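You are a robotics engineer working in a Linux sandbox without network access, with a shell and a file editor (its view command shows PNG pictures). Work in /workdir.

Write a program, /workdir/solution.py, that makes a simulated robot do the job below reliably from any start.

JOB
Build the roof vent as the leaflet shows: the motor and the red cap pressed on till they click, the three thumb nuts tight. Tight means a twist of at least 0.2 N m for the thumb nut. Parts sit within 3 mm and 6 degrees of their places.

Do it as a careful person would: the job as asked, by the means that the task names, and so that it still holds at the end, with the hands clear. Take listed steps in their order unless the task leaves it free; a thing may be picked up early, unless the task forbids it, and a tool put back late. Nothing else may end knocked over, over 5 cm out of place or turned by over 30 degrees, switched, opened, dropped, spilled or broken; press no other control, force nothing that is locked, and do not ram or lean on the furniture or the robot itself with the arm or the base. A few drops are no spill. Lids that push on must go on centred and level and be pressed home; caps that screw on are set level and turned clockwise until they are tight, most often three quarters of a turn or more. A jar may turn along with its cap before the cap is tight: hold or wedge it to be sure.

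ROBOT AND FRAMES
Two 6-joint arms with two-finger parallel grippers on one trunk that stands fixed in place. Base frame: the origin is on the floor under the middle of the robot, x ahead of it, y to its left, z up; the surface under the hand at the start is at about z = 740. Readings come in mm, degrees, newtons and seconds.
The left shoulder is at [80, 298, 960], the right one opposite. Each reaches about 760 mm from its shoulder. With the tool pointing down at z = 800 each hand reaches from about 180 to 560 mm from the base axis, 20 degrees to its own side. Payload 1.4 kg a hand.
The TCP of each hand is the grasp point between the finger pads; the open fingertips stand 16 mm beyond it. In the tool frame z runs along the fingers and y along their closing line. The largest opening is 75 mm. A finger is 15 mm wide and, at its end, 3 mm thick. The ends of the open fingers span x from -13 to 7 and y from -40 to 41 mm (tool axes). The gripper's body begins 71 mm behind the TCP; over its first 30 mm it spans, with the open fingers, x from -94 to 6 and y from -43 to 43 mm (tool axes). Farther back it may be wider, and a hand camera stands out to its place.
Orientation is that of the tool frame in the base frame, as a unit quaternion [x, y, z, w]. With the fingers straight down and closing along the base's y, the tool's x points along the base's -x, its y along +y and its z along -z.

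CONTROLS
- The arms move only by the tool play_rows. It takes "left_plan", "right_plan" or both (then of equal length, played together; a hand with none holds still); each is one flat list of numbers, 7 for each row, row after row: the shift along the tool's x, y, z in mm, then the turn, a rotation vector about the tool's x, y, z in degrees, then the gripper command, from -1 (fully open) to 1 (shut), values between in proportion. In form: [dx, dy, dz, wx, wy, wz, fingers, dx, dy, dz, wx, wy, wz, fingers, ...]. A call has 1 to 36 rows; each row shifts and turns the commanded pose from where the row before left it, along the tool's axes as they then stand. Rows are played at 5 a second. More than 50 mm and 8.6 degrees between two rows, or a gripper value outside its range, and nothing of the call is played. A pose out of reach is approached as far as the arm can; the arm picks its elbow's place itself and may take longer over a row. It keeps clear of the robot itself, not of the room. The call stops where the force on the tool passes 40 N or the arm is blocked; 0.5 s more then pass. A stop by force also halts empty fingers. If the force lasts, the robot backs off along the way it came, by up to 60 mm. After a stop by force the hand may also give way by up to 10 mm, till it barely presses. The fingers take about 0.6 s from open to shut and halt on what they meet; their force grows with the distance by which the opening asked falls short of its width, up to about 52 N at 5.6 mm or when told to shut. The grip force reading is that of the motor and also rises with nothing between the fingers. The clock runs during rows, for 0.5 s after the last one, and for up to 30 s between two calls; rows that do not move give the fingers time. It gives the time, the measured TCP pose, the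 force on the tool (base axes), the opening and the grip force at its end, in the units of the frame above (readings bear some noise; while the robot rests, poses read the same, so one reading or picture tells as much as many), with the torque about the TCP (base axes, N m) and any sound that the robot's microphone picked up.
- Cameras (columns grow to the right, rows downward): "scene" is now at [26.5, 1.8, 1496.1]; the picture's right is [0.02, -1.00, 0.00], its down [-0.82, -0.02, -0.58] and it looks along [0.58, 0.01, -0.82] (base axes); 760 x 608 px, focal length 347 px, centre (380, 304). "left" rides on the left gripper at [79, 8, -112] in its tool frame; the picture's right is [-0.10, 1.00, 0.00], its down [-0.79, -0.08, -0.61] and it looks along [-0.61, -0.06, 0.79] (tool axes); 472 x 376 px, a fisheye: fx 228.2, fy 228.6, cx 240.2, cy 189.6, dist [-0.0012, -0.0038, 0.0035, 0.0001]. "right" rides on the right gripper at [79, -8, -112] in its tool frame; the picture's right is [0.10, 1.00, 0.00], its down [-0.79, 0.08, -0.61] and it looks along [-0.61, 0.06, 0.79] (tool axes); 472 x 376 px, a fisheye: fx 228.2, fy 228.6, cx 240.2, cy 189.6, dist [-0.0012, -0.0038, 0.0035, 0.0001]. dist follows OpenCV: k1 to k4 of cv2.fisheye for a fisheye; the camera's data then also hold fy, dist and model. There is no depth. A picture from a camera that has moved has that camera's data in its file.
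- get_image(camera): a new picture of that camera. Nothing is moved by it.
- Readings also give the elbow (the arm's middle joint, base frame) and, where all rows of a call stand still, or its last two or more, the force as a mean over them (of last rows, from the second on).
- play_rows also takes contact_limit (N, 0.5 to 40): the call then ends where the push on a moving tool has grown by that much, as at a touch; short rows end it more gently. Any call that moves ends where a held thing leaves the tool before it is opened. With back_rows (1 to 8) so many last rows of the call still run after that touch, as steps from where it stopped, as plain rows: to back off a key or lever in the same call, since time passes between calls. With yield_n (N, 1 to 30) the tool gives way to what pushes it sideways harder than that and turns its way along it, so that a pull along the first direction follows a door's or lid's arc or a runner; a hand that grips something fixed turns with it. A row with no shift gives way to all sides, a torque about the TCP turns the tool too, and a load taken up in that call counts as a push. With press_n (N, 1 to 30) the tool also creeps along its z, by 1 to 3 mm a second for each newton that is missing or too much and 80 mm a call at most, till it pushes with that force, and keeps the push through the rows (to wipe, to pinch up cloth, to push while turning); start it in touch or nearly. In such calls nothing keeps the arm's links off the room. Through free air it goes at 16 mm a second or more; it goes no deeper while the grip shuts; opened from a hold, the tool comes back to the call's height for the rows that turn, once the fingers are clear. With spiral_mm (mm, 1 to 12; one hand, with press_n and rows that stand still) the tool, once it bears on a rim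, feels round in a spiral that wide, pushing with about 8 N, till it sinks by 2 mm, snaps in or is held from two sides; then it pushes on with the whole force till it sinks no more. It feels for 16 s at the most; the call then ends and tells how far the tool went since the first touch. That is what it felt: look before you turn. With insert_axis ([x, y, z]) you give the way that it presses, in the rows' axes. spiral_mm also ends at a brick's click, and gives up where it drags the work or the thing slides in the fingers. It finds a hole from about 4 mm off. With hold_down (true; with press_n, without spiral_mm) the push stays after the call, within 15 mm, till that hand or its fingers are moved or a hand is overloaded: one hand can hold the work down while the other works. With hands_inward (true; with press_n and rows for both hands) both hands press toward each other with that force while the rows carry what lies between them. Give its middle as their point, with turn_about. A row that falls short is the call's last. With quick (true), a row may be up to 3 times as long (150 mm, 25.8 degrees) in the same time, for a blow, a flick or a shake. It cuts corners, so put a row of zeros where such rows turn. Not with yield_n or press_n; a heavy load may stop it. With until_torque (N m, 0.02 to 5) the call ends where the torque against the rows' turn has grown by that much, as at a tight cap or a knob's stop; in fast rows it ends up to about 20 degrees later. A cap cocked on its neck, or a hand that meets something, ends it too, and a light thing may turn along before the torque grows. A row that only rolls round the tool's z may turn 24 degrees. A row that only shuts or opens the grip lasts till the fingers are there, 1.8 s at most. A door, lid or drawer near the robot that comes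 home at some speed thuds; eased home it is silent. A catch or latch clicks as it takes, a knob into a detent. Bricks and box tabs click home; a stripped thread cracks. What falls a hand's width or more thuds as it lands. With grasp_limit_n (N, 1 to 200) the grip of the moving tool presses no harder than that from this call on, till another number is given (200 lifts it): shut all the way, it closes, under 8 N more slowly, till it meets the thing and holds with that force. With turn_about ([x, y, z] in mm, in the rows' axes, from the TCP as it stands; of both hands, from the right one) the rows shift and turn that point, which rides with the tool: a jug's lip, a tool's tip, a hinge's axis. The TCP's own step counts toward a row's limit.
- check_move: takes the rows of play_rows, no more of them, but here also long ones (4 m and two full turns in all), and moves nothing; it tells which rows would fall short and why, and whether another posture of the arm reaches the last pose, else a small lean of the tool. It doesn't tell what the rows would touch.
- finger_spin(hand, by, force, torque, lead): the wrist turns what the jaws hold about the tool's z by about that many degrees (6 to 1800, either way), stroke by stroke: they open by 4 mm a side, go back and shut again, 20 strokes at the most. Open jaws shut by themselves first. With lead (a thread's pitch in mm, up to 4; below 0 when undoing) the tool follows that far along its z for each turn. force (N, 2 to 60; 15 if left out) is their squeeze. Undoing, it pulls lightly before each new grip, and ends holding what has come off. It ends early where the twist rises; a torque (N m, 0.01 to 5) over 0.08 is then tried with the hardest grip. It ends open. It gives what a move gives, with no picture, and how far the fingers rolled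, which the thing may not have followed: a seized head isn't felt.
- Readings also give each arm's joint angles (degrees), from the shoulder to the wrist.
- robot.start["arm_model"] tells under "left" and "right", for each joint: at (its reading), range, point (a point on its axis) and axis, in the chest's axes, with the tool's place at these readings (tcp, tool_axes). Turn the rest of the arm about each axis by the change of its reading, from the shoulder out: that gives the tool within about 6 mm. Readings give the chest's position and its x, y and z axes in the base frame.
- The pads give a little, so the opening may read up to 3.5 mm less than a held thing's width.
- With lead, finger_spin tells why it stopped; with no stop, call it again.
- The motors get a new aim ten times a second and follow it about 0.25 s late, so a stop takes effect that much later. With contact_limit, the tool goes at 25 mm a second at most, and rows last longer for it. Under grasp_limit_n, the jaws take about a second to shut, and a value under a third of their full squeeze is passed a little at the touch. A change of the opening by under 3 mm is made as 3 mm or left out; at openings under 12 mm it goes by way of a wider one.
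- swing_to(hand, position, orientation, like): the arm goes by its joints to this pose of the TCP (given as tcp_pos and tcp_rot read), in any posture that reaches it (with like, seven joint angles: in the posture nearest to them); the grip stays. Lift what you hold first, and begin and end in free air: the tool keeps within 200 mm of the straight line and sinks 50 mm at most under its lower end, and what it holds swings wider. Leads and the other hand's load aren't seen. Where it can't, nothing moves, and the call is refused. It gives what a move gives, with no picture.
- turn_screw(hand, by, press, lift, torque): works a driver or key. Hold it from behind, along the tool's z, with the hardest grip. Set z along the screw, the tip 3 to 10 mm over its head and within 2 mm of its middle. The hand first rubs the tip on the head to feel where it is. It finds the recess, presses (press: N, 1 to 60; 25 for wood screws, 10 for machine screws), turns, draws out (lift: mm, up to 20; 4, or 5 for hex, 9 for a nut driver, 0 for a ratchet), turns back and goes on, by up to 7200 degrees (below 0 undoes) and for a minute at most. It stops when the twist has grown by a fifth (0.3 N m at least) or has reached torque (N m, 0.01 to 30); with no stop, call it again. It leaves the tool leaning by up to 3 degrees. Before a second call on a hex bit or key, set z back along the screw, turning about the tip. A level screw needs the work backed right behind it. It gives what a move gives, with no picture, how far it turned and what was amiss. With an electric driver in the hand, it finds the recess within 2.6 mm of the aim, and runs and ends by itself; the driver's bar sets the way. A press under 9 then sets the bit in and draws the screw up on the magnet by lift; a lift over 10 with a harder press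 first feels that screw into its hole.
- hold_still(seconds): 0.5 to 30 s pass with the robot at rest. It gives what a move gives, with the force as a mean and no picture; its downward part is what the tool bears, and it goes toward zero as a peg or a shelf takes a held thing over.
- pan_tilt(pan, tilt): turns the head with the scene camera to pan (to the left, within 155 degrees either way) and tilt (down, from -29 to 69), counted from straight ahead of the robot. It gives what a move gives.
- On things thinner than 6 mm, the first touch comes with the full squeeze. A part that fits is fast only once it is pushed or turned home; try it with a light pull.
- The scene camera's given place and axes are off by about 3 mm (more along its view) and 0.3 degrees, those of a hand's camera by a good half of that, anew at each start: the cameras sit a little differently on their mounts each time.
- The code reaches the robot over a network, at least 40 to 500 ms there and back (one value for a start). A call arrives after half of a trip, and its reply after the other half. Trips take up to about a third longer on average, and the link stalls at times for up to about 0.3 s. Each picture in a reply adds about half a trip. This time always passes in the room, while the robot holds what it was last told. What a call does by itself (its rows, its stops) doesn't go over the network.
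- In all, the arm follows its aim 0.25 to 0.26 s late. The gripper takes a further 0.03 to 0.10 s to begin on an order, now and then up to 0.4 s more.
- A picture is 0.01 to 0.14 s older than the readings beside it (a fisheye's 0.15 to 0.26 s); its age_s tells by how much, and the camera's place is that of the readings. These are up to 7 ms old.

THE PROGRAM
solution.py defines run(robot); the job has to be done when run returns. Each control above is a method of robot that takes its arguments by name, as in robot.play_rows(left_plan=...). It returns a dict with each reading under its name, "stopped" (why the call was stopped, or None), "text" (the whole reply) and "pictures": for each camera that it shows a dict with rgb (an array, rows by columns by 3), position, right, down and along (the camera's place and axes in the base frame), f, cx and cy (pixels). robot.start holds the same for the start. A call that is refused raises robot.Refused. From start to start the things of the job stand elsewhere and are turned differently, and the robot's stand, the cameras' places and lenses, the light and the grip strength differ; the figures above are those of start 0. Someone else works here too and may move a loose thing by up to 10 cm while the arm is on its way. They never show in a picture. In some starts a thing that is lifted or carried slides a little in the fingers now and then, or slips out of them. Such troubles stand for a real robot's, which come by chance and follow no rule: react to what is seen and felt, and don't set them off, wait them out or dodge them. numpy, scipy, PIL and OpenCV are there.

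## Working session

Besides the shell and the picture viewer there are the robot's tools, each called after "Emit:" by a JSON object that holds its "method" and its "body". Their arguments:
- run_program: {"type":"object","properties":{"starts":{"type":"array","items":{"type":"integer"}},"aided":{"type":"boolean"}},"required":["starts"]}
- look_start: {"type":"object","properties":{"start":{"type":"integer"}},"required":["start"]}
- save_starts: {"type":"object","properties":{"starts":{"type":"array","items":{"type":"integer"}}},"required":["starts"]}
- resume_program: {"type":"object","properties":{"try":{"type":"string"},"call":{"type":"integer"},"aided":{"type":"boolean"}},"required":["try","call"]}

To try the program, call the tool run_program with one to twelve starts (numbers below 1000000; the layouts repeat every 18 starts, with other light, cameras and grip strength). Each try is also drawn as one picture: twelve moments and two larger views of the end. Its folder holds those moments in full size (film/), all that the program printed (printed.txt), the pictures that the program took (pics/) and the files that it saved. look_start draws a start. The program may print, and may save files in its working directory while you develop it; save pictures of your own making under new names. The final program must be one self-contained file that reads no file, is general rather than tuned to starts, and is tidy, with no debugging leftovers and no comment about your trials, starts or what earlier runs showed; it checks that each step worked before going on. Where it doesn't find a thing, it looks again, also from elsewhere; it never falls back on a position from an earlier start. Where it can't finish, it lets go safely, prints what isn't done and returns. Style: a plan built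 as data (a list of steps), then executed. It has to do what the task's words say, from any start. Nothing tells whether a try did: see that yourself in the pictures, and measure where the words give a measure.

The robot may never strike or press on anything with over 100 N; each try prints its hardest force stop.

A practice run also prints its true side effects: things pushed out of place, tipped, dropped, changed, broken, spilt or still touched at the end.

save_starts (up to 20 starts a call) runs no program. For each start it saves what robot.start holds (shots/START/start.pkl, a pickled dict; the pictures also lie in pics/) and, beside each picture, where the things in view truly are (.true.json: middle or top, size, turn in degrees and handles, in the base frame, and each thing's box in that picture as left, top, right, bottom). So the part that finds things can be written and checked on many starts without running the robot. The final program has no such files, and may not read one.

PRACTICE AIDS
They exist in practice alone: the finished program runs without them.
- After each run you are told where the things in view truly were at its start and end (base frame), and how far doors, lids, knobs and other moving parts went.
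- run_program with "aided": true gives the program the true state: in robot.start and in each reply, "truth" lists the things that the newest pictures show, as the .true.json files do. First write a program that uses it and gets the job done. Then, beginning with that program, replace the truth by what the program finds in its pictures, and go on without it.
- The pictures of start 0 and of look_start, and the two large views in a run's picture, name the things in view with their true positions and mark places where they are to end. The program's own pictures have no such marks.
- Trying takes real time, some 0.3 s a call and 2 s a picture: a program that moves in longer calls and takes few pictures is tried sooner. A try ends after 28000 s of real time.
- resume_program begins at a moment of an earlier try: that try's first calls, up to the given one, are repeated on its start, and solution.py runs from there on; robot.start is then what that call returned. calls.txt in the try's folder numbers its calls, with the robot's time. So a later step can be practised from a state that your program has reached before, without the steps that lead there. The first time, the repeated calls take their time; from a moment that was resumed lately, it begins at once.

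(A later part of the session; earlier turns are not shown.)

```bash
cd /workdir && cat src/f_bench.py && cat dev/hook.py
```

```text
# ---------------------------------------------------------------- what is known of the bench

LOOSE = (4, 4, 0, 0, 0, 3)
STANDING = (.7, .7, .3, .5, .5, 0)
GIVE = (1, 1, 2.5, .5, .5, .5)
WHOLE_TABLE = grid((160, 160), (480, 160), 0) + [590, 0, TABLE]
VIEWPOINTS = (-30, 35, 70, 190), (-60, 50, 110, 165), (-5, 45, 60, 165)    # of the vent: heading, lean, distance, height
ELBOW_ROOM = 75
OPEN_HAND = cKDTree(hand_points(75))


class Bench:
    """The things on the table and the two arms: finds, measures and gets about."""

    def __init__(self, robot):
        self.robot = robot
        self.arms = []
        self.arms += [Arm(robot, name, self.arms) for name in ('left', 'right')]
        self.left, self.right = self.arms
        self.vent, self.board = Node(VENT.shape, kind=VENT), Node(BOARD.shape, kind=BOARD)
        self.parts = {name: Node(kind.shape, at, parent=self.board, kind=kind) for name, (kind, at) in ON_BOARD.items()}
        self.parts |= {name: Node(kind.shape, kind=kind) for name, kind in ON_TABLE.items()}
        self.head = Camera()

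    def things(self):
        return [self.vent, self.board, *self.parts.values()]

    def loose(self):
        """The things that stand on the table by themselves."""
        return [thing for thing in self.things()[1:] if thing.parent is None]

    def scene(self):
        return self.things() + [node for arm in self.arms for node in (arm.hand, *arm.fingers)]

    def riders(self, thing):
        return [other for other in self.things() if other.rides_on(thing)]

    def other(self, arm):
        return self.right if arm is self.left else self.left

    # ---- getting about

    def clearance(self, p, R, gap, ignore=()):
        """How far a hand at this pose keeps from the table and from the things."""
        X = hand_points(gap) @ R.T + p
        near = [thing for thing in self.things() if thing not in ignore and norm((thing.pose()[0] - p)[:2]) < thing.kind.radius + 220]
        return min([X[:, 2].min() - TABLE] + [thing.shape.distance(thing.local(X)) for thing in near])

    def aloft(self, arm, p, R):
        """Joint angles for a pose raised till the hand and its load pass over everything; it leans more if it must."""
        load = [] if arm.held is None else [arm.held.shape.vertices @ arm.held.R.T + arm.held.p]
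        X = np.vstack([hand_points(75), *load])
        cruise = max(thing.pose()[0][2] + thing.kind.height for thing in self.riders(self.vent)) + 28
        for extra in range(0, 40, 3):
            turned = R @ rot([0, -extra, 0])
            q = arm.solve(np.r_[p[:2], max(p[2], cruise - (X @ turned[2]).min())], turned)
            if arm.chain.room(q) > 3:
                return q
        raise Trouble(f'the {arm.name} arm cannot reach there')

    def route(self, arm, p, R):
        """Joint waypoints up, across and down to a pose; the arm swings where it is least stretched."""
        if norm((p - arm.hand.p)[:2]) < 25 and norm(rotvec(R @ arm.hand.R.T)) < 12:
            return arm.line(p, R)
        up, over = self.aloft(arm, *arm.hand.pose()), self.aloft(arm, p, R)
        shares = [.2, *[.7] * 5] if over[2] > up[2] else [.8, *[.3] * 5]
        return arm.line(*arm.pose(up)) + [up + shares * (over - up), over] + arm.line(p, R, arm.pose(over))

    def crowded(self, arm, route):
        """Whether this route takes the hand too near the other one."""
        gaps = [self.apart(arm.pose(q), self.other(arm).hand.pose()) for q in arm.course(route, 30)]
        return min(gaps) < min(gaps[0] - 5, ELBOW_ROOM - 10)

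    def travel(self, arm, p, R, opening=None):
        """Takes a hand to a pose; the other hand, if idle and in the way, is parked first."""
        route, other = self.route(arm, p, R), self.other(arm)
        if other.held is None and norm(p - self.berth(arm)) > 1 and self.crowded(arm, route):
            self.park(other)
        arm.move(route, opening=opening)

    @staticmethod
    def apart(one, other):
        """How far apart two hands at these poses are, up to 100 mm."""
        X = (hand_points(75) @ one[1].T + one[0] - other[0]) @ other[1]
        return min(OPEN_HAND.query(X, distance_upper_bound=100)[0].min(), 100)

    @staticmethod
    def berth(arm):
        return np.array([240, 450 * arm.side, 1000])

    def park(self, arm):
        if norm(self.berth(arm) - arm.hand.p) > 30:
            self.travel(arm, self.berth(arm), leaning(20 * arm.side, 0))

    # ---- finding things

    def lookouts(self):
        """Views of the whole table: from the head, with the arms out of the way, and then from each hand."""
        for arm in self.arms:
            self.park(arm)
        for pan, tilt in ((5, 52), (20, 44)):
            self.robot.pan_tilt(pan=pan, tilt=tilt)
            picture = self.robot.get_image(camera='scene')['pictures']['scene']
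            self.head.put(picture['position'], axes_of(picture))
            yield View(picture, self.head)
        for arm in self.arms:
            self.travel(arm, np.array([520, 240 * arm.side, 1000]), leaning(0, 20), 75)
            yield arm.picture()
            self.park(arm)

    def footing(self, thing, X):
        """The height at which a thing would stand at each of these places, and whether it is free to stand there."""
        free = abs(self.vent.local(X)[:, :2]).max(1) > (0 if thing is self.vent else 110)
        if thing.kind is None or thing.kind.radius > 40:
            return X[:, 2], free
        for other in self.things():
            if other.kind is thing.kind and other is not thing:
                free &= norm((X - other.pose()[0])[:, :2], axis=1) > 2 * thing.kind.radius
        return TABLE + BOARD.height * (abs(self.board.local(X)[:, :2]) < [103, 52]).all(1), free

    def rank(self, view, thing, starts, reach, step, blur):
        """Tries the thing round each start (place, yaw); gives the best (score, place, yaw) of each, best first."""
        bodies, shifts, hits = self.riders(thing) or [thing], grid((reach, step), (reach, step), 0, 0, 0, 0), []
        scene = bodies + [finger for arm in self.arms if view.node is arm.camera for finger in arm.fingers]
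        for p, yaw in starts:
            thing.p, thing.R = p, rot_z(yaw)
            level, free = self.footing(thing, p + shifts[:, :3])
            shifts[:, 2] = level - p[2]
            scores = np.where(free, sweep(view, bodies, scene, p, shifts, blur, 2 * blur), -1)
            hits.append((scores.max(), p + shifts[scores.argmax(), :3], yaw))
        return sorted(hits, key=lambda hit: -hit[0])

    def locate(self, view, thing, centres):
        """Sets the thing to its likeliest place within 80 mm of the centres, and tells how well that is borne out.

        The board looks much like the table, so it is found by way of a nut that stands on it.
        """
        period = thing.kind.period or 1
        if thing is self.board:
            spots = [nut.p for nut in self.riders(thing) if nut.kind is NUT]
            seeds = self.rank(view, Node(NUT.shape), [(centre + BOARD.height * UP, 0) for centre in centres], 80, 5, 1.5)[:2]
            starts = [(p - rot_z(yaw) @ spot, yaw) for _, p, _ in seeds for spot in spots for yaw in range(0, 360, 8)]
            starts.append((np.r_[thing.p[:2], TABLE], heading(thing.R[:, 0])))
        else:
            yaws, coarse = (-16, 0, 16) if 1 < period < 60 else (0,), (8, 2.5) if thing.kind.radius > 40 else (4, 1.2)
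            seeds = self.rank(view, thing, itertools.product(centres, yaws), 80, *coarse)[:3]
            starts = [(p, yaw) for _, p, _ in seeds for yaw in np.arange(-(period // 2), period / 2, 4)]
        best = self.rank(view, thing, starts, 8, 2.5, 1.5)[:3]
        score, thing.p, yaw = self.rank(view, thing, [(p, yaw + turn) for _, p, yaw in best for turn in (-4, -2, 0, 2, 4)], 6, 1.5, 1)[0]
        thing.R = rot_z(yaw)
        Fit([view], self.riders(thing), self.riders(thing), {thing: LOOSE}, (2, 1.5))
        if thing is self.vent:
            view.balance(thing.world(ring(88, FLANGE)))
        return score

    def find(self, things, *areas):
        """Finds these things in these areas or anywhere on the table, from one lookout after another."""
        for view in self.lookouts():
            for centres in (*areas, WHOLE_TABLE):
                things = [thing for thing in things if self.locate(view, thing, centres) < .5 * thing.kind.clarity]
                if not things:
                    return
        raise Lost(f'the {things[0].kind.name} is nowhere to be seen')

    def search(self, part):
        """Finds a lost part again: on the board, which may have been moved, or by itself."""
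        around = lambda thing: box((-70, 70), (-70, 70), (TABLE,)) + thing.pose()[0] * [1, 1, 0]
        place = part.p if part.parent is self.board else None
        if place is not None:
            self.find([self.board], around(self.board))
        part.attach(None)
        self.find([part], around(part))
        if place is not None and norm((self.board.local(part.p) - place)[:2]) < 10:
            part.parent, part.p, part.R = self.board, place, EYE3

    # ---- measuring with the hand cameras

    def measure(self, views, free, guesses=({},), touching=None, reaches=(6, 4, 2.5, 1.5, 1.5)):
        """Fits the hands that took these views, and the free things, to them and to the vent.

        A guess gives nodes the poses to start from; a later guess counts only if it fits clearly
        better than the first. What a touching hand shows is not learnt: the arm gives under load.
        """
        arms = [arm for arm in self.arms if any(view.node is arm.camera for view in views)]
        bodies = [thing for thing in self.things() if any(thing.rides_on(node) for node in (self.vent, *free))]
        origins = {arm.hand: arm.pose(arm.q) for arm in arms if arm is not touching}
        free = free | {arm.hand: np.hstack([arm.doubt(), np.diag(GIVE)]) if arm is touching else arm.doubt() for arm in arms}
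        first = {node: (node.p, node.R) for node in free}

        def attempt(guess, reaches):
            for node, pose in (first | guess).items():
                node.p, node.R = pose
            return Fit(views, bodies, self.scene(), free, reaches, origins)

        fits = [attempt(guess, reaches) for guess in guesses]
        if fits[0].count[self.vent] > 60 and max(fit.share[self.vent] for fit in fits) < .75:
            fits.append(attempt({}, (14, 10, 8, *reaches)))
        fit = max(fits, key=lambda fit: fit.merit + 4 * (fit is fits[0]))
        for node, pose in fit.poses.items():
            node.p, node.R = pose
        for arm in arms:
            if arm is not touching:
                arm.learn(fit.spread[arm.hand])
        return fit

    def overlook(self, arm, az, lean, distance, height):
        """Takes a hand to a viewpoint of the vent; the right hand's is the mirror image of the left one's."""
        self.travel(arm, self.vent.p - distance * flat(az * arm.side) + height * UP, leaning(az * arm.side, lean))

    def calibrate(self, arm):
        """Learns where the camera sits on the hand, and where the hand truly is, from views of the vent."""
        for k, viewpoint in enumerate(VIEWPOINTS):
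            self.overlook(arm, *viewpoint)
            view = arm.picture()
            if k == 0:
                Fit([view], arm.fingers, [arm.hand, *arm.fingers], {arm.camera: (2, 2, 2, .15, .15, .15)}, (8, 6, 4, 3, 2, 1.5))
                for blur, reach, step in ((3.5, 8, 1), (2, 1.5, .5)):
                    eye, axes = arm.camera.pose()
                    guesses = grid(0, 0, 0, (reach, step), (reach, step), (min(reach, 6), 2 * step))
                    guesses[:, 3:] = guesses[:, 3:] @ axes.T
                    turn = rot(-guesses[sweep(view, self.things(), self.scene(), eye, guesses, blur, 9).argmax(), 3:])
                    arm.hand.put(eye + turn @ (arm.hand.p - eye), turn @ arm.hand.R)
            if self.measure([view], {}, reaches=(8, 6, 4, 3, 2, 1.5, 1.5)).share[self.vent] < .5:
                raise Trouble(f'the {arm.name} camera does not find the vent')
            if k == 0:
                view.balance(self.vent.world(ring(88, FLANGE)))

    def prepare(self):
        self.find([self.vent, *self.loose()])
        self.calibrate(self.right)
        self.park(self.right)
        self.calibrate(self.left)

    def find_holes(self, views, dome):
        """Sets the dome's turn by its holes, which are dark spots on a circle; tells whether they showed."""
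        turns, darkness = np.arange(0, 360, .25), 0
        X = dome.world([[STUD_CIRCLE * flat(turn + beside) + DOME_BRIM * UP for turn in turns] for beside in (0, -4.5, 4.5)])
        for view in views:
            uv, eye = view.pixels(X), view.node.pose()[0]
            seen = view.shows(uv).ravel()
            for other in self.scene():
                seen &= ~other.shape.hides(other.local(X.reshape(-1, 3) + 3 * UP), other.local(eye), -1, 2 * (other is not dome))
            spot, *sides = np.log(sample(cv2.GaussianBlur(view.image, (0, 0), .7).sum(2) + 10, uv))
            darkness += (seen.reshape(3, -1).all(0) * (np.min(sides, 0) - spot)).clip(0, .5).reshape(3, -1).sum(0)
        darkness = gaussian_filter1d(darkness, 4, mode='wrap')
        if darkness.max() > .55:
            dome.R = dome.R @ rot_z(wrap(turns[darkness.argmax()], STUD_SPACING))
        return darkness.max() > .55

    def spot(self, arm, part, reach, least):
        """Measures a part that stands under the hand, within reach of its place; it is lost if too little of it shows."""
        view, thing = arm.picture(), self.board if part.parent is self.board else part
        free, guesses = {part: STANDING}, [{}]
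        if thing.parent is None:
            pose, yaw = thing.pose(), heading(thing.R[:, 0])
            _, p, _ = self.rank(view, thing, [(thing.p, yaw)], reach, 2.5, 2)[0]
            turns = range(-6, 7, 2) if thing is self.board else grid((thing.kind.period / 2, 2))[:, 0]
            _, p, yaw = self.rank(view, thing, [(p, yaw + turn) for turn in turns], 3, 1.5, 1.2)[0]
            thing.p, thing.R = pose
            free[thing], guesses = LOOSE, [{}, {thing: (p, rot_z(yaw))}]
        if self.measure([view], free, guesses).share[part] < least * part.kind.clarity:
            raise Lost(f'the {part.kind.name} is not where it was')
        if part.kind is DOME:
            self.find_holes([view], part)
import pickle,time,os,traceback
np.set_printoptions(precision=2,suppress=True,linewidth=170)
_dbg=open('debug.txt','w');_S={'n':0,'m':0,'t':0,'B':None}
def dbg(*a): print(f"[{_S['n']}]",*a,file=_dbg,flush=True)
class Spy:
    def __init__(s,r): s.r=r;s.start=r.start;s.Refused=r.Refused;s.log=[];changes(r.start.get('truth') or [])
    def __getattr__(s,name):
        def f(**k):
            try: r=getattr(s.r,name)(**k)
            except s.Refused as e: dbg('REFUSED',name,e);raise
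            _S['n']+=1;_S['last']=r if 'left_tcp_pos' in r else _S.get('last');changes(r.get('truth') or []);_S['truth']=r.get('truth') or _S.get('truth');_S['t']=r.get('t',_S['t']);s.last=r
            s.log.append((_S['n'],name,k,{a:b for a,b in r.items() if a not in('pictures','text')}))
            ex=[l for l in r['text'].split('\n') if 'reach' in l or not l.startswith(('t:','left','right','chest','head','stops so'))] if name!='get_image' else []
            if (r['stopped'] or ex) and 'torque grew' not in str(r['stopped']): dbg('!!',name,r['stopped'],[e for e in ex if e!=r['stopped']])
            return r
        return f
def nodes_of(B): return B.scene()+[a.camera for a in B.arms]+[B.head]
def state(B):
    N=nodes_of(B);ix=lambda n:None if n is None else N.index(n)
    return dict(n=_S['n'],nodes=[(n.p,n.R,ix(n.parent)) for n in N],arms=[{k:(ix(v) if k=='held' else v) for k,v in a.__dict__.items() if k not in('robot','pair','chain','hand','fingers','camera')} for a in B.arms],
      extra={k:v for k,v in B.__dict__.items() if isinstance(v,(int,float,str,np.ndarray,set))},whites=[c.white for c in N[-3:]],goal=B.goal and B.goal.__dict__,source=B.source and (B.source[0],ix(B.source[1]),*B.source[2:]))
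def setstate(B,S):
    N=nodes_of(B)
    for n,(p,R,k) in zip(N,S['nodes']): n.p,n.R,n.parent=p,R,None if k is None else N[k]
    for a,d in zip(B.arms,S['arms']):
        a.__dict__.update(d);a.held=None if d['held'] is None else N[d['held']]
    for c,w in zip(N[-3:],S.get('whites',())): c.white=w
    B.__dict__.update(S['extra']);B.goal=S.get('goal') and Grip(**S['goal']);so=S.get('source');B.source=so and (so[0],None if so[1] is None else N[so[1]],*so[2:])
def snap(B,name,**more):
    pickle.dump({**state(B),'more':more},open(f'snap_{name}.pkl','wb'));dbg('SNAP',name,'t',_S['t'])
def restore(cls,robot,run,name):
    S=pickle.load(open(f'/workdir/runs/{run}/snap_{name}.pkl','rb'))
    real=robot.start;robot.start=pickle.load(open('/workdir/shots/0/start.pkl','rb'));B=cls(robot);robot.start=real
    setstate(B,S);_S['n']=S['n'];_S['B']=B;return B,S['more']
def nm(B,n): return next((k for k,v in B.parts.items() if v is n),n.kind.name if n.kind else '?')
def wrap_(cls,name):
    def d(f):
        o=getattr(cls,name);setattr(cls,name,lambda s,*a,**k:f(o,s,*a,**k))
    return d
@wrap_(Bench,'measure')
def _(o,B,views,free,*a,**k):
    b4=[(x.hand.p.copy(),x.hand.R) for x in B.arms];f4={n:(n.p.copy(),n.R) for n in (free or {})};st=state(B)
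    f=o(B,views,free,*a,**k);_S['m']+=1
    dbg(f"M{_S['m']}",*[f"{x.name[0]}{(x.hand.p-p).round(1)}{rotvec(x.hand.R@R.T).round(1)}" for x,(p,R) in zip(B.arms,b4) if any(v.node is x.camera for v in views)],
        *[f"{nm(B,n)}{(n.p-p).round(1)}{rotvec(n.R@R.T).round(1)} {f.share.get(n,0):.2f}/{f.count.get(n,0)}" for n,(p,R) in f4.items()],f'vent {f.share[B.vent]:.2f}/{f.count[B.vent]}',f'g{len(a[0])}' if a else '')
    cv2.imwrite(f"m{_S['m']:03d}.jpg",np.hstack([overlay(v,B.things(),B.scene())[200:,110:830] for v in views])[...,::-1],[1,88])
    N=nodes_of(B);pickle.dump(dict(before=st,after=state(B),views=[(N.index(v.node),v.image.clip(0,255).astype(np.uint8),v.f,v.centre,v.dist) for v in views],free={N.index(n):s for n,s in (free or {}).items()}),open(f"m{_S['m']:03d}.pkl",'wb'))
    return f
def F(A): return np.round(_S['last'].get(A.name+'_contact_force',[0])).astype(int)
@wrap_(Arm,'move')
def _(o,A,w,*a,**k):
    q0=A.q;r=o(A,w,*a,**k);dbg('  move',A.name[0],'to',A.pose(w[-1])[0].round(0),'err',(A.hand.p-A.pose(w[-1])[0]).round(1),'eq',(A.q-w[-1]).round(1),'F',F(A),'gap',A.gap);return r
@wrap_(Arm,'pulse')
def _(o,A,c,*a,**k):
    q0=A.q;r=o(A,c,*a,**k);dbg('  pulse',c.round(2),(A.q-q0).round(2));return r
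@wrap_(Arm,'trim')
def _(o,A,p,R,at=None,*a,**k):
    l=A.hand.local(A.hand.p if at is None else at);n=_S['n'];r=o(A,p,R,at,*a,**k)
    if _S['n']>n: dbg('  trim',r,_S['n']-n,(A.hand.world(l)-p-R@l).round(1),rotvec(A.hand.R@R.T).round(1))
    return r
@wrap_(Arm,'jaws')
def _(o,A,*a,**k):
    r=o(A,*a,**k);dbg('jaws',a,'gap',A.gap,'grip',_S['last'][A.name+'_grip_force'],'F',F(A));return r
@wrap_(Arm,'play')
def _(o,A,*a,**k):
    r=o(A,*a,**k)
    if 'until_torque' in k: L=_S['last'];dbg('STROKE',r and r[:20],'gap',A.gap,'grip',L[A.name+'_grip_force'],'T',L[A.name+'_torque'][2],'F',F(A),'z',round(A.hand.p[2]-740,1),'nut',round(_S['B'].parts[_S['step'].part].p[2],1),tru(_S['B'],_S['step']),'t',_S['t'])
    return r
for nme in ('dip','wiggle','push'):
    @wrap_(Arm,nme)
    def _(o,A,*a,nme=nme,**k):
        r=o(A,*a,**k);show(_S['B'],A,nme+str(np.round(a,1)));return r
for nme in ('align','lower','slide','thread','present'):
    @wrap_(Fitter,nme)
    def _(o,B,A,*a,nme=nme,**k):
        r=o(B,A,*a,**k);show(B,A,nme);return r
@wrap_(Fitter,'sight')
def _(o,B,A,**k):
    m=A.held;g=m.p.copy(),m.R;r=o(B,A,**k)
    if norm(m.p-g[0])>3.5: dbg('SLID',(m.p-g[0]).round(1),rotvec(m.R@g[1].T).round(1))
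    show(B,A,'sight');return r
@wrap_(Fitter,'inspect')
def _(o,B,st):
    r=o(B,st);dbg('INSPECT',st.part,r,np.round(B.offset(st),1),'seat',st.seat,tru(B,st));return r
for nme in ('choose_grips','choose_stroke'):
    @wrap_(Fitter,nme)
    def _(o,B,A,*a,nme=nme,**k):
        r=o(B,A,*a,**k);dbg(nme[7:],A.name[0],round(r[0]),[(round(g.az),g.lean,g.side) for g in r[1:] if g]);return r
@wrap_(Bench,'find_holes')
def _(o,B,v,m):
    y=heading(m.pose()[1][:,0]);r=o(B,v,m);dbg('  holes',r,round(wrap(heading(m.pose()[1][:,0])-y),1));return r
@wrap_(Bench,'locate')
def _(o,B,v,t,c):
    _S['B']=B;s=o(B,v,t,c);dbg('SURVEY',f'{nm(B,t)} {t.p.round()} {round(heading(t.R[:,0]))} {s:.2f}');return s
@wrap_(Fitter,'carry_out')
def _(o,B,st):
    _S['B']=B;_S['step']=st;dbg('STEP',st.part);snap(B,st.part.replace(' ',''));return o(B,st)
@wrap_(Fitter,'recover')
def _(o,B,st,*a):
    dbg('RECOVER',st.part,repr(a[0]),[f.name for f in traceback.extract_tb(a[0].__traceback__) if f.name not in('_','<lambda>')]);snap(B,f"rec{_S['n']}",trouble=(type(a[0]).__name__,str(a[0])),step=st.part);return o(B,st,*a)
def guarded(f):
    def run(robot):
        R=Spy(robot);t=time.time()
        try: f(R)
        except Exception: dbg(traceback.format_exc());print(traceback.format_exc()[-400:])
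        dbg('END robot t',_S['t'],'real',round(time.time()-t),'cpu',round(time.process_time()));pickle.dump(R.log,open('calls.pkl','wb'))
    return run
def tru(B,st):
    name=st.part.split()[0];c=B.parts[st.part].pose()[0]
    T=sorted([t for t in _S.get('truth') or [] if name in t['name']],key=lambda t:norm(t['centre'][:2]-c[:2]))
    return 'TRUE '+' '.join(f"{np.array(t['centre'])-[0,0,740]} y{t['yaw']:.0f} t{t['tilt']} f{t['foot_top_z'][0]-740:.0f}" for t in T[:1])
def show(B,A,t):
    m=A.held
    if m is not None: dbg(t,'foot',(B.vent.local(m.pose()[0])-_S['step'].axis).round(1),'ax',m.pose()[1][:2,2],'F',F(A),'gap',A.gap,tru(B,_S['step']) if t=='sight' else '')
_seen={}
def changes(T):
    for name in {t['name'] for t in T}:
        for t in [t for t in T if t['name']==name]:
            old=_seen.setdefault(name,[]);c=np.array(t['centre'])
            if not any(norm(c-o)<4 for o in old):
                old.append(c);B=_S['B']
                if B and not any(a.held is not None and norm(a.hand.p-c)<90 for a in B.arms) and not (abs(c[:2]-B.vent.p[:2]).max()<95): dbg('SEEN',name,c,'yaw',t['yaw'],'tilt',t['tilt'])
```

```bash
cd /workdir && cat src/a_math.py src/c_parts.py; ls runs | tail -30; cat dev/lg.sh dev/nu.py dev/full.py dev/mk.sh
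```

```text
"""Builds the roof vent: motor, fan wheel, cap, fly screen, sleeves, dome and thumb nuts.

The cameras find the parts and the hands by fitting outlines of known shapes to the edges in
their pictures. The arms lean their tools to reach the vent, and are set to a fraction of a
millimetre with short pulses against their joints' friction. Units: mm and degrees.
"""
import contextlib
import itertools
from dataclasses import dataclass

import cv2
import numpy as np
from scipy.ndimage import gaussian_filter1d
from scipy.spatial import ConvexHull, cKDTree
from scipy.spatial.transform import Rotation

TABLE = 740.0
UP = np.array([0.0, 0.0, 1.0])
EYE3 = np.eye(3)
norm = np.linalg.norm


class Trouble(Exception):
    """A step did not work out."""


class Lost(Trouble):
    """A part is not where it should be."""


# ---------------------------------------------------------------- geometry

def rot(w):
    """Rotation matrix of a rotation vector."""
    return cv2.Rodrigues(np.radians(np.asarray(w, float)))[0]


def rotvec(R):
    return Rotation.from_matrix(R).as_rotvec(degrees=True)


def rot_z(a):
    return rot([0, 0, a])


def unit(v):
    return v / (norm(v, axis=-1, keepdims=True) + 1e-12)


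def heading(v):
    return np.degrees(np.arctan2(v[1], v[0]))


def flat(a):
    """Level unit vector with this heading."""
    return rot_z(a)[:, 0]


def wrap(a, period=360):
    return (a + period / 2) % period - period / 2


def onto(a, b=UP):
    """The least turn that takes the direction a to b."""
    return rot(unit(np.cross(a, b)) * np.degrees(np.arccos(np.clip(a @ b, -1, 1))))


def leaning(az, lean):
    """Tool axes with level jaws, the fingers leaning from straight down toward heading az."""
    return rot_z(az) @ rot([0, -lean, 0]) @ np.diag([-1.0, 1.0, -1.0])


def facing(R):
    """The heading of a tool with these axes."""
    return heading(R[:, 1]) - 90


class Chain:
    """Kinematics of one arm (six joints, from the shoulder out)."""
    LOW = np.array([-148.0, -88, 2, -88, 2, -118])
    HIGH = np.array([173.0, 118, 175, 88, 178, 118])
    ZERO = np.array([0.0, 0, 90, 0, 90, 0])
    TOOL = np.array([[0.0, 0, 1], [0, 1, 0], [-1, 0, 0]])

    def __init__(self, side):
        self.side, y = side, 300.0 * side
        self.points = np.array([[60, y, 919], [80, y, 960], [80, y, 1224], [325, y, 1284],
                                [399, y, 1324], [434.3, y, 1284]])
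        self.axes = np.array([[0.0, 0, -side], [0, 1, 0], [0, 1, 0], [0, 1, 0], [0, 0, side], [-side, 0, 0]])
        self.tcp = np.array([565.3, y, 1240])

    def links(self, q):
        """TCP, tool axes, and each joint's place and axis."""
        R, t, points, axes = EYE3, np.zeros(3), [], []
        for axis, point, angle in zip(self.axes, self.points, q - self.ZERO):
            points.append(R @ point + t)
            axes.append(R @ axis)
            turn = rot(axis * angle)
            R, t = R @ turn, t + R @ (point - turn @ point)
        return R @ self.tcp + t, R @ self.TOOL, np.array(points), np.array(axes)

    def fk(self, q):
        return self.links(q)[:2]

    def jacobian(self, q, at=None):
        """Shift of a point (the TCP by default) and turn of the tool for a degree of each joint."""
        p, _, points, axes = self.links(q)
        return np.vstack([np.radians(np.cross(axes, (p if at is None else at) - points)).T, axes.T])

    def ik(self, p, R):
        """Joint angles with the elbow up, or None where the pose is too far away."""
        wrist = p - 44 * R[:, 0] - 166.3 * R[:, 2] - [*self.points[0, :2], 960]
        az = heading(wrist)
        M = rot_z(-az) @ R
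        yaw = np.degrees(np.arcsin(np.clip(M[1, 2], -1, 1)))
        pitch = np.arctan2(-M[2, 2], M[0, 2])
        rest = (rot([0, np.degrees(pitch), 0]) @ rot_z(yaw)).T @ M @ self.TOOL.T
        r = norm(wrist[:2]) - 20 - 74 * np.cos(pitch)
        h = wrist[2] + 74 * np.sin(pitch)
        upper, fore = 264, np.hypot(245, 60)
        c = (r * r + h * h - upper ** 2 - fore ** 2) / (2 * upper * fore)
        if abs(c) > 1:
            return None
        bend = np.arccos(c)
        shoulder = np.degrees(np.arctan2(r, h) - np.arctan2(fore * np.sin(bend), upper + fore * c))
        elbow = np.degrees(bend + np.arctan2(60, 245))
        return np.array([-self.side * az, shoulder, elbow, np.degrees(pitch) - shoulder - elbow + 90,
                         90 + self.side * yaw, -self.side * heading(rest[1:, 1])])

    def room(self, q):
        """Degrees to the nearest joint limit; what the arm can still stretch counts likewise."""
        if q is None:
            return -99.0
        stretch = max(q[2] - 13.8, 0) ** 2 / 50
        return min((q - self.LOW).min(), (self.HIGH - q).min(), (stretch - 5) / 1.5)
# ---------------------------------------------------------------- the kit and the hand

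HOLDER_TOP, FLANGE, COLLAR_TOP, SHAFT_TOP, STUD_TOP = 32.0, 54.6, 65.2, 97.5, 116.8
STUD_CIRCLE, STUD_SPACING = 77.1, 120
STUDS = [STUD_CIRCLE * flat(k * STUD_SPACING) for k in range(3)]
DOME_BRIM = 23.7        # height of its holes


def vent_shape():
    """The given base: plinth, flange, collar, motor holder and studs. Its x points to the far stud."""
    vent = Shape().loop(box((-106.4, 106.4), (-106.4, 106.4), (51.2,))[[0, 2, 3, 1]], COOL)
    vent.loop(ring(99, FLANGE), LIGHT, (-1, -.4)).loop(ring(99, FLANGE), LIGHT, (0, 1)).loop(ring(54.7, COLLAR_TOP), DARK)
    vent.loop(ring(21.4, HOLDER_TOP), LIGHT, (-1, .3)).loop(ring(15.8, HOLDER_TOP), DARK)
    vent.tube(55.7, 0, 64.9).tube(57.7, 40, 64.7).tube(98, 40, 54).tube(17, 0, 31.5).tube(20.3, 0, 31.5)
    for k in range(4):
        vent.solid(box((70, 105.4), (-105.4, 105.4), (0, 50.9)) @ rot_z(90 * k))
    for stud in STUDS:
        vent.lathe([(2.7, FLANGE), (2.7, STUD_TOP - .8), (1.9, STUD_TOP)], ANY, stud[:2])
    return vent


def motor_shape():
    motor = Shape().lathe([(14.8, 0), (15.8, 1), (15.8, 42.7), (14.3, 44.2)], STEEL).lathe([(6, 44), (6, 46.2)], GOLD)
    motor.lathe([(2.5, 45.4), (2.5, 82.2), (1.7, 83)], ANY)
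    return motor.loop(ring(15.8, 16), ANY, (.4, 1), 0).loop(ring(15.8, 34.5), ANY, (.4, 1), 0)


def wheel_shape():
    wheel = Shape().lathe([(14.8, 0), (14.8, 22.8)], BLUE).loop(ring(14.8, 22.8), LIGHT, (0, 1)).loop(ring(2.8, 22.8), DARK)
    blade = np.vstack([box((14,), (-4.5, 4.5), (-.7, .7)), box((48.2,), (-15.3, 15.3), (-.7, .7))]) @ rot([-22.8, 0, 0]) + 5.8 * UP
    for k in range(7):
        wheel.solid(blade @ rot_z(k * 360 / 7), BLUE)
    return wheel


def cap_shape():
    return Shape(gloss=14).lathe([(9.15, 0), (9.15, 12.3), (7.6, 15), (4, 16.9), (.5, 17.4)], RED)


def screen_shape():
    screen = Shape().loop(ring(61.8, 47.5), DARK, (-1, -.2)).loop(ring(61.8, 0), DARK, (.25, 1))
    return screen.loop(ring(59, 0), LIGHT, (-1, -.3)).loop(ring(59, 47.5), LIGHT, (.3, 1)).tube(60.5, 0, 47.5)


def sleeve_shape():
    return Shape().lathe([(6.7, 0), (6.7, 48.7)], GREY).loop(ring(3.1, 48.7), DARK)


def dome_shape():
    dome = Shape().lathe([(105, 0), (105, 4.3), (95.9, 22.4), (77, DOME_BRIM), (25, 32)], WHITE)
    return dome.lathe([(16.1, 31), (16.1, 53.8), (14.6, 55.3)], WHITE)


def nut_shape():
    nut = Shape(gloss=13).lathe([(13.3, 4.8), (13.3, 13.3), (12.7, 14)], GOLD)
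    return nut.lathe([(7.6, 0), (7.6, 5.5)], GOLD).loop(ring(2.9, 14), DARK)


@dataclass(eq=False)
class Kind:
    """A kind of thing. Its frame has its origin in the middle of its foot and z along its axis."""
    name: str
    shape: Shape
    radius: float
    height: float
    period: float = 0       # the range of turns in which it is looked for (0: it is round)
    width: float = 0        # between the jaws
    grip: float = 0         # height of the TCP over its foot
    ahead: float = 0        # how far the pinched spot lies ahead of the TCP
    aside: float = 0        # how far its axis lies beside the jaws
    squeeze: float = 40     # N
    weight: float = 0       # N
    clarity: float = 1      # how well its edges show, beside those of a plain thing

    def pinched(self, gap):
        """Whether shut jaws with this gap hold it."""
        return max(self.width - 4.5, .6) < gap < self.width + 2.5


VENT = Kind('vent base', vent_shape(), 150, STUD_TOP, 48, clarity=.8)
BOARD = Kind('parts board', Shape().solid(box((-102.7, 102.7), (-51.5, 51.5), (2, 12.1)), ANY), 115, 12, 360, clarity=.5)
MOTOR = Kind('motor', motor_shape(), 16, 83, width=32, grip=42, ahead=2, squeeze=50, weight=1.3, clarity=.5)
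WHEEL = Kind('fan wheel', wheel_shape(), 50, 23, 360 / 7, width=29.6, grip=27, ahead=4, clarity=.6)
CAP = Kind('red cap', cap_shape(), 9, 17.4, width=18, grip=18.5, ahead=4)
SCREEN = Kind('fly screen', screen_shape(), 62, 47.5, width=3, grip=42, aside=60.4)
SLEEVE = Kind('sleeve', sleeve_shape(), 6.7, 48.7, width=13.4, grip=44)
DOME = Kind('dome', dome_shape(), 105, 55.3, width=32.2, grip=52, ahead=2, squeeze=50, weight=1.3)
NUT = Kind('thumb nut', nut_shape(), 13.5, 14, width=26.5, grip=20, ahead=4)

# What the parts board holds, and where on it.
ON_BOARD = {'motor': (MOTOR, (-77, 24, 4)), 'cap': (CAP, (-77, -32, 12)),
            **{f'sleeve {k}': (SLEEVE, (75 - 50 * k, 28, 12)) for k in range(3)},
            **{f'nut {k}': (NUT, (75 - 50 * k, -28, 12)) for k in range(3)}}
ON_TABLE = {'wheel': WHEEL, 'screen': SCREEN, 'dome': DOME}


def finger_shape(side):
    tip = [(6, 0, 16), (-2, 0, 16), (6, 2.6, 16), (-2, 2.6, 16), (6, 0, -30), (-42, 0, -30), (6, 13, -30), (-42, 5, -30)]
    root = [(7.5, -1, -25), (-40, -1, -25), (7.5, 16, -25), (-40, 8, -25), *box((7.5, -94), (-1, 28), (-70,))]
    return Shape().solid(np.array(tip) * [1, side, 1], DARK).solid(np.array(root) * [1, side, 1])


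FINGERS = {side: finger_shape(side) for side in (1, -1)}
PALM = Shape().solid(box((-94, 6), (-43, 43), (-101, -68))).solid(box((-74, -14), (-30, 30), (-220, -100)))
FINGER_POINTS = {side: shape.cloud(6) for side, shape in FINGERS.items()}
BODY_POINTS = np.vstack([PALM.cloud(12), Shape().solid(box((74, 103), (-22, 22), (-138, -108))).cloud(8),
                         Shape().solid(box((-14, 80), (-14, 14), (-160, -128))).cloud(10)])


def hand_points(gap):
    """Points all over a hand and its camera, in the tool's axes."""
    return np.vstack([BODY_POINTS] + [points + [0, side * gap / 2, 0] for side, points in FINGER_POINTS.items()])


025_start112
025_start113
025_start114
025_start115
025_start116
025_start117
025_start118
025_start119
025_start120
025_start121
025_start122
025_start123
026_start114
026_start116
026_start118
027_start112
027_start117
027_start118
028_start124
028_start125
028_start126
028_start127
028_start128
028_start129
028_start130
028_start131
028_start132
028_start133
028_start134
028_start135
#!/bin/bash
r=${1:-$(ls /workdir/runs | tail -1)}; grep -vE "${2:-^\[[0-9]+\]   }" /workdir/runs/$r/debug.txt | sed -E "s/; the commanded pose is now the measured one//g; s/ +/ /g; s/\[ /[/g; s/ \]/]/g; s/\. / /g; s/\.\]/]/g"
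import sys,re,glob
for run in sorted(glob.glob(f'/workdir/runs/{sys.argv[1]}_*')):
    for part in open(run+'/debug.txt').read().split(' STEP ')[9:]:
        S=[l for l in part.split('\n') if 'STROKE' in l];o=[]
        for l in S[-int(sys.argv[2]):]:
            m=re.search(r'STROKE (\S+).* T (\S+) F.* nut (\S+) TRUE.* y(\S+) t\S+ f(\S+)',l);o.append(f"y{m[4]}{'!' if m[1]!='None' else ''}({m[2]})" if m else '?')
        print(run[-3:],part[:5],len(S),*o,'est',m[3] if S else '')
run=guarded(run)
#!/bin/bash
cd /workdir; cat src/*.py dev/draw.py dev/hook.py $1 > solution.py; python -c "exec(open('/workdir/solution.py').read())" && rm -f debug.txt
```

```bash
cd /workdir && dev/lg.sh 028_start127 '  pulse' | awk '/STEP nut 0/{p=1} p' | cut -c1-230 | head -90
```

```text
[274] STEP nut 0
[274] SNAP nut0 t 516.5
[274] stroke l 21 [(-6, 53, 1), (-48, 53, 1)]
[274] grips l 27 [(-19, 53, 1), (-22, 53, 1)]
[275] move l to [438 172 926] err [-1 -2.4 0.9] eq [0.4 -0.1 -0.3 0.5 0.1 0.1] F [0 0 0] gap 75.0
[276] M65 l[-0.1 -0.1 -0][0 0 -0] nut 0[0.2 0.2 0.1][0 0 0] 0.85/13 parts board[-1 0.6 0][0 0 0.1] 1.00/72 vent 0.96/139 g2
[276] stroke l 21 [(-6, 53, 1), (-48, 53, 1)]
[276] grips l 27 [(-19, 53, 1), (-22, 53, 1)]
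[277] move l to [452 168 802] err [-3.4 -0.5 -1.1] eq [0.2 -0.3 0.3 0.6 0.1 0.1] F [-1 0 0] gap 75.0
[278] M66 l[0.2 -0 -0.2][-0 -0 0] nut 0[0.1 -0.6 -0.3][0.2 -0 0] 0.46/24 parts board[1.2 -0.5 0][0 0 -0] 0.84/134 vent 0.68/125 g2
[279] move l to [462 165 775] err [0.6 -1.7 2.2] eq [0.2 -0.3 0 -0.2 0 -0] F [0 1 -1] gap 52.9
[280] M67 l[-0.1 -0 -0.3][0 0 -0] nut 0[-0.1 -0.6 -0.6][0.3 -0.2 -0] 0.85/27 parts board[0.7 -0.4 0][0 0 -0.5] 0.77/97 vent 0.09/86 g2
[284] trim True 4 [-0.6 -0.3 1.4] [0.5 0.1 -0]
[285] jaws (0, 40, 7) gap 25.2 grip 36.3 F [0 1 -1]
[286] move l to [461 164 798] err [-1.7 0.5 -0.9] eq [0 -0.1 0.2 0.2 0.1 -0] F [1 1 0] gap 25.2
[287] move r to [240 -450 1000] err [-2.9 2.2 -1.2] eq [0.1 -0.3 0.7 0.1 0.1 0] F [0 0 -2] gap 44.0
[288] move l to [654 -2 898] err [-0.5 0.5 -4.7] eq [-0 0.9 -1.2 1.1 -0.1 0] F [-1 2 -1] gap 25.2
[289] move r to [528 -121 944] err [1.8 -0.1 1.2] eq [-0 0.2 -0.5 0.2 0.1 -0.1] F [3 0 1] gap 75.0
[291] M68 l[0.9 1 -0.5][0.2 -0.2 0.1] r[0.4 -0.7 0.4][-0.1 -0.1 -0.1] nut 0[-0.6 -0.1 0.3][-0 -0 0] 0.81/43 vent 0.97/173 g1
[291] sight foot [0.6 1 132.4] ax [0.01 -0.01] F [-1 0 -2] gap 25.2 TRUE [656 1 141] y-96 t1 f133
[291] present foot [0.6 1 132.4] ax [0.01 -0.01] F [-1 0 -2] gap 25.2 
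[299] trim False 8 [-1 0.4 0.9] [1.7 4 -0.2]
[301] M69 l[-0.4 -1.1 -0.7][-0 0 -0.1] r[-0.1 0.1 0.1][-0 0 0] nut 0[-0.3 -0.1 0.7][0 -0 -0] 0.70/43 vent 0.96/179 g2
[301] sight foot [-0.4 -1.2 121.8] ax [0.07 -0.03] F [-1 1 0] gap 25.2 TRUE [656 -1 132] y-96 t1 f124
[302] !! play_rows None ['left hand out of reach, approached as far as the arm can: row 1 (row 1: the arm is stretched; short by 6.0 mm and 2.0 degrees)']
[302] RECOVER nut 0 Trouble('the left arm was stopped (out of reach)') ['carry_out', 'install', 'enter', 'align', 'trim', 'pulse', 'play']
[302] SNAP rec302 t 566.3
[304] move l to [653 -1 899] err [0.3 -0.2 -22.1] eq [-0 1.4 1.8 -2.5 -0.1 0] F [1 -1 -2] gap 25.2
[305] move r to [528 -121 944] err [-0.2 -0.9 -1.6] eq [-0 0.2 -0.1 0.2 0.1 -0.1] F [-1 -1 -1] gap 75.0
[307] M70 l[0.4 0.8 -1.2][0.1 0 0.1] r[-0 0 0][-0 -0 0] nut 0[-0.1 0.1 -0.1][0 -0 -0] 0.76/42 vent 0.95/173 g1
[307] sight foot [0.4 0.5 114.3] ax [0.01 -0] F [0 0 -2] gap 25.2 TRUE [656 0 124] y-96 t0 f116
[307] present foot [0.4 0.5 114.3] ax [0.01 -0] F [0 0 -2] gap 25.2 
[311] trim True 4 [1 0.2 1.3] [-0.4 -0.1 0.1]
[313] M71 l[0.1 -0.5 1][-0 -0.1 -0.1] r[-0 -0 0.1][0 -0 -0] nut 0[-2.2 0.1 0.9][0 -10 0] 0.90/40 vent 0.94/178 g2
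[313] sight foot [3.4 -1.2 125.4] ax [-0.16 0.07] F [-4 2 -1] gap 25.2 TRUE [656 -1 133] y-96 t1 f125
[313] RECOVER nut 0 Trouble('the left arm cannot reach there') ['carry_out', 'install', 'enter', 'align', 'go', 'line', 'path']
[313] SNAP rec313 t 575.7
[314] SEEN thumb nut [455 170 768] yaw -93.0 tilt 10
[314] move l to [461 164 784] err [-6.3 2.5 -2.1] eq [-0.1 -0.5 0.9 0.6 -0.1 0.2] F [-4 2 4] gap 25.2
[322] trim False 8 [-5.8 2.1 -2.7] [-0.2 0.8 0]
[323] move l to [456 167 768] err [-0.4 -0.7 10.2] eq [0.1 -2.1 0.9 0.1 0.1 -0] F [-9 3 11] gap 25.2
[324] SEEN thumb nut [454 170 761] yaw -93.0 tilt 14
[324] jaws (38.5,) gap 38.4 grip 0.0 F [1 0 0]
[324] stroke l 21 [(-6, 53, 1), (-48, 53, 1)]
[324] grips l 27 [(-19, 53, 1), (-22, 53, 1)]
[325] move l to [432 174 926] err [-0.3 -0.4 -0.4] eq [-0.2 -0.1 0.5 -0.8 -0.5 0.1] F [0 -1 0] gap 75.0
[326] M72 l[-0 -0.5 0.2][-0.1 -0 -0.1] nut 0[0.2 -0.1 -0][0 0 0] 0.07/14 parts board[-0.4 1.5 0][0 0 0.7] 1.00/73 vent 0.94/136 g2
[326] RECOVER nut 0 Lost('the thumb nut is not where it was') ['carry_out', 'install', 'fetch', 'spot']
[326] SNAP rec326 t 596.4
[327] move r to [526 -98 905] err [-0.9 -0.7 -1.6] eq [0 -0.1 0.5 -0.3 0.4 0.3] F [-2 0 0] gap 75.0
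[328] move l to [526 92 905] err [0.3 2.2 -2.1] eq [-0.1 -0.1 0.5 -0.5 0.5 -0.2] F [-2 0 -1] gap 75.0
[330] M73 l[0.2 0.6 -0.2][0.1 -0 0.1] r[0 0 0.2][-0.2 -0.1 -0] nut 0[-0.2 -0.2 0.1][0.1 -0.1 -0] 0.12/26 vent 0.90/353 g2
[330] INSPECT nut 0 False [0.2 116.4] seat 110.3 TRUE [454 171 21] y-93 t14 f9
[331] move l to [240 450 1000] err [-0.6 -0.9 -3.3] eq [-0.1 0.1 0.7 -0.4 -0.3 0.1] F [-1 1 -2] gap 75.0
[332] move r to [240 -450 1000] err [-0.3 1.7 -1.5] eq [0.2 0 0.4 -0.1 0.1 0.5] F [0 0 0] gap 75.0
[334] SURVEY nut 0 [519 121 740] 0 0.17
[334] SURVEY nut 0 [455 169 752] -4 0.90
[334] stroke l 21 [(-6, 53, 1), (-48, 53, 1)]
[334] grips l 27 [(-18, 53, 1), (-22, 53, 1)]
[335] move l to [427 178 926] err [0.6 -0.9 0.2] eq [-0.3 0 0.2 -0.7 -1.1 -0.2] F [1 0 -1] gap 75.0
[336] M74 l[-0.2 -0.5 0.2][0 -0 -0.1] nut 0[3.9 -1.2 0][0 0 -0.1] 1.00/13 vent 0.92/138 g2
[336] stroke l 21 [(-6, 53, 1), (-48, 53, 1)]
[336] grips l 27 [(-18, 53, 1), (-22, 53, 1)]
[337] move l to [445 172 802] err [-1.7 0.7 -2.1] eq [-0.1 0.2 0.4 -0.4 -0.3 -0] F [0 0 1] gap 75.0
[338] M75 l[0.1 0.1 -0.2][-0.1 0 0.1] nut 0[-1.1 -0.8 0][0 0 0.1] 0.53/32 vent 0.74/121 g2
[339] move l to [454 168 775] err [-0.6 0.2 -0.4] eq [-0.1 0.1 0.3 -0.7 -0.2 -0.1] F [-1 1 0] gap 52.9
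[340] M76 l[-0.1 0.5 -0.3][0.1 0 0.1] nut 0[0.9 -1 0][0 0 0] 0.49/35 vent 0.23/83 g2
[348] trim False 8 [0.9 -1.6 2.5] [-1 -1.1 -1.1]
[349] jaws (0, 40, 7) gap 25.2 grip 34.0 F [0 -1 0]
[350] move l to [455 165 799] err [-1.7 0.3 -2.8] eq [0 0.3 0.1 -0 -0 -0] F [0 0 0] gap 25.2
[351] move l to [656 -2 899] err [-3.2 0.9 -6.8] eq [-0 -0.2 1.3 -0.3 -0.5 -0.2] F [0 1 -1] gap 25.2
[352] move r to [527 -119 944] err [1.2 1.1 0.6] eq [0.2 0.2 -0.4 0 0.3 -0] F [1 0 0] gap 75.0
[354] M77 l[0.8 1.1 0.1][0.3 -0.2 0.1] r[0.1 -0.4 0.1][-0.1 -0 -0.1] nut 0[-0.4 0.3 -1.2][-0 -15 0] 0.70/61 vent 0.98/173 g2
[354] sight foot [-3.5 2.4 131.1] ax [-0.23 0.09] F [1 -1 0] gap 25.2 TRUE [651 3 139] y-98 t12 f129
[354] present foot [-3.5 2.4 131.1] ax [-0.23 0.09] F [1 -1 0] gap 25.2 
[354] RECOVER nut 0 Trouble('the left arm cannot reach there') ['carry_out', 'install', 'enter', 'align', 'go', 'line', 'path']
[354] SNAP rec354 t 653.3
[355] move l to [461 164 785] err [-4.3 2.6 -3.1] eq [-0.2 -0 0.5 0.4 -0.1 -0.1] F [0 0 0] gap 25.2
[357] trim True 2 [-0 0.1 1.4] [-0.6 -0.3 0.3]
[358] move l to [462 165 773] err [-2.2 0.7 3.8] eq [0 -1 0.6 0.4 0 -0] F [-4 0 4] gap 25.2
[359] jaws (38.5,) gap 38.4 grip 0.0 F [0 0 0]
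[359] stroke l 21 [(-6, 53, 1), (-48, 53, 1)]
[359] grips l 27 [(-7, 53, 1), (-22, 53, 1)]
[360] move l to [427 170 926] err [-0.2 -1.2 0.2] eq [0.1 -0.1 0.1 -0.1 -0.3 0] F [0 0 0] gap 75.0
[361] M78 l[-0.1 -0.1 0.1][0 -0 -0] nut 0[-0.1 2.8 0][0 0 -0.1] 0.93/14 vent 0.97/138 g2
[361] stroke l 21 [(-6, 53, 1), (-48, 53, 1)]
[361] grips l 27 [(-18, 53, 1), (-22, 53, 1)]
[362] move l to [443 174 805] err [-2 1.6 -3.4] eq [-0 0.4 0.3 -0.2 0.2 -0.1] F [1 -1 0] gap 75.0
[363] M79 l[-0.2 -0.6 -0][-0 0 -0.1] nut 0[0.4 -0.4 -3.2][0.6 0.4 0] 0.63/30 vent 0.71/120 g2
[364] move l to [453 171 775] err [-0.9 0.9 -1.5] eq [-0 0.3 0.3 -0.7 0.1 -0.1] F [-1 0 0] gap 52.9
```

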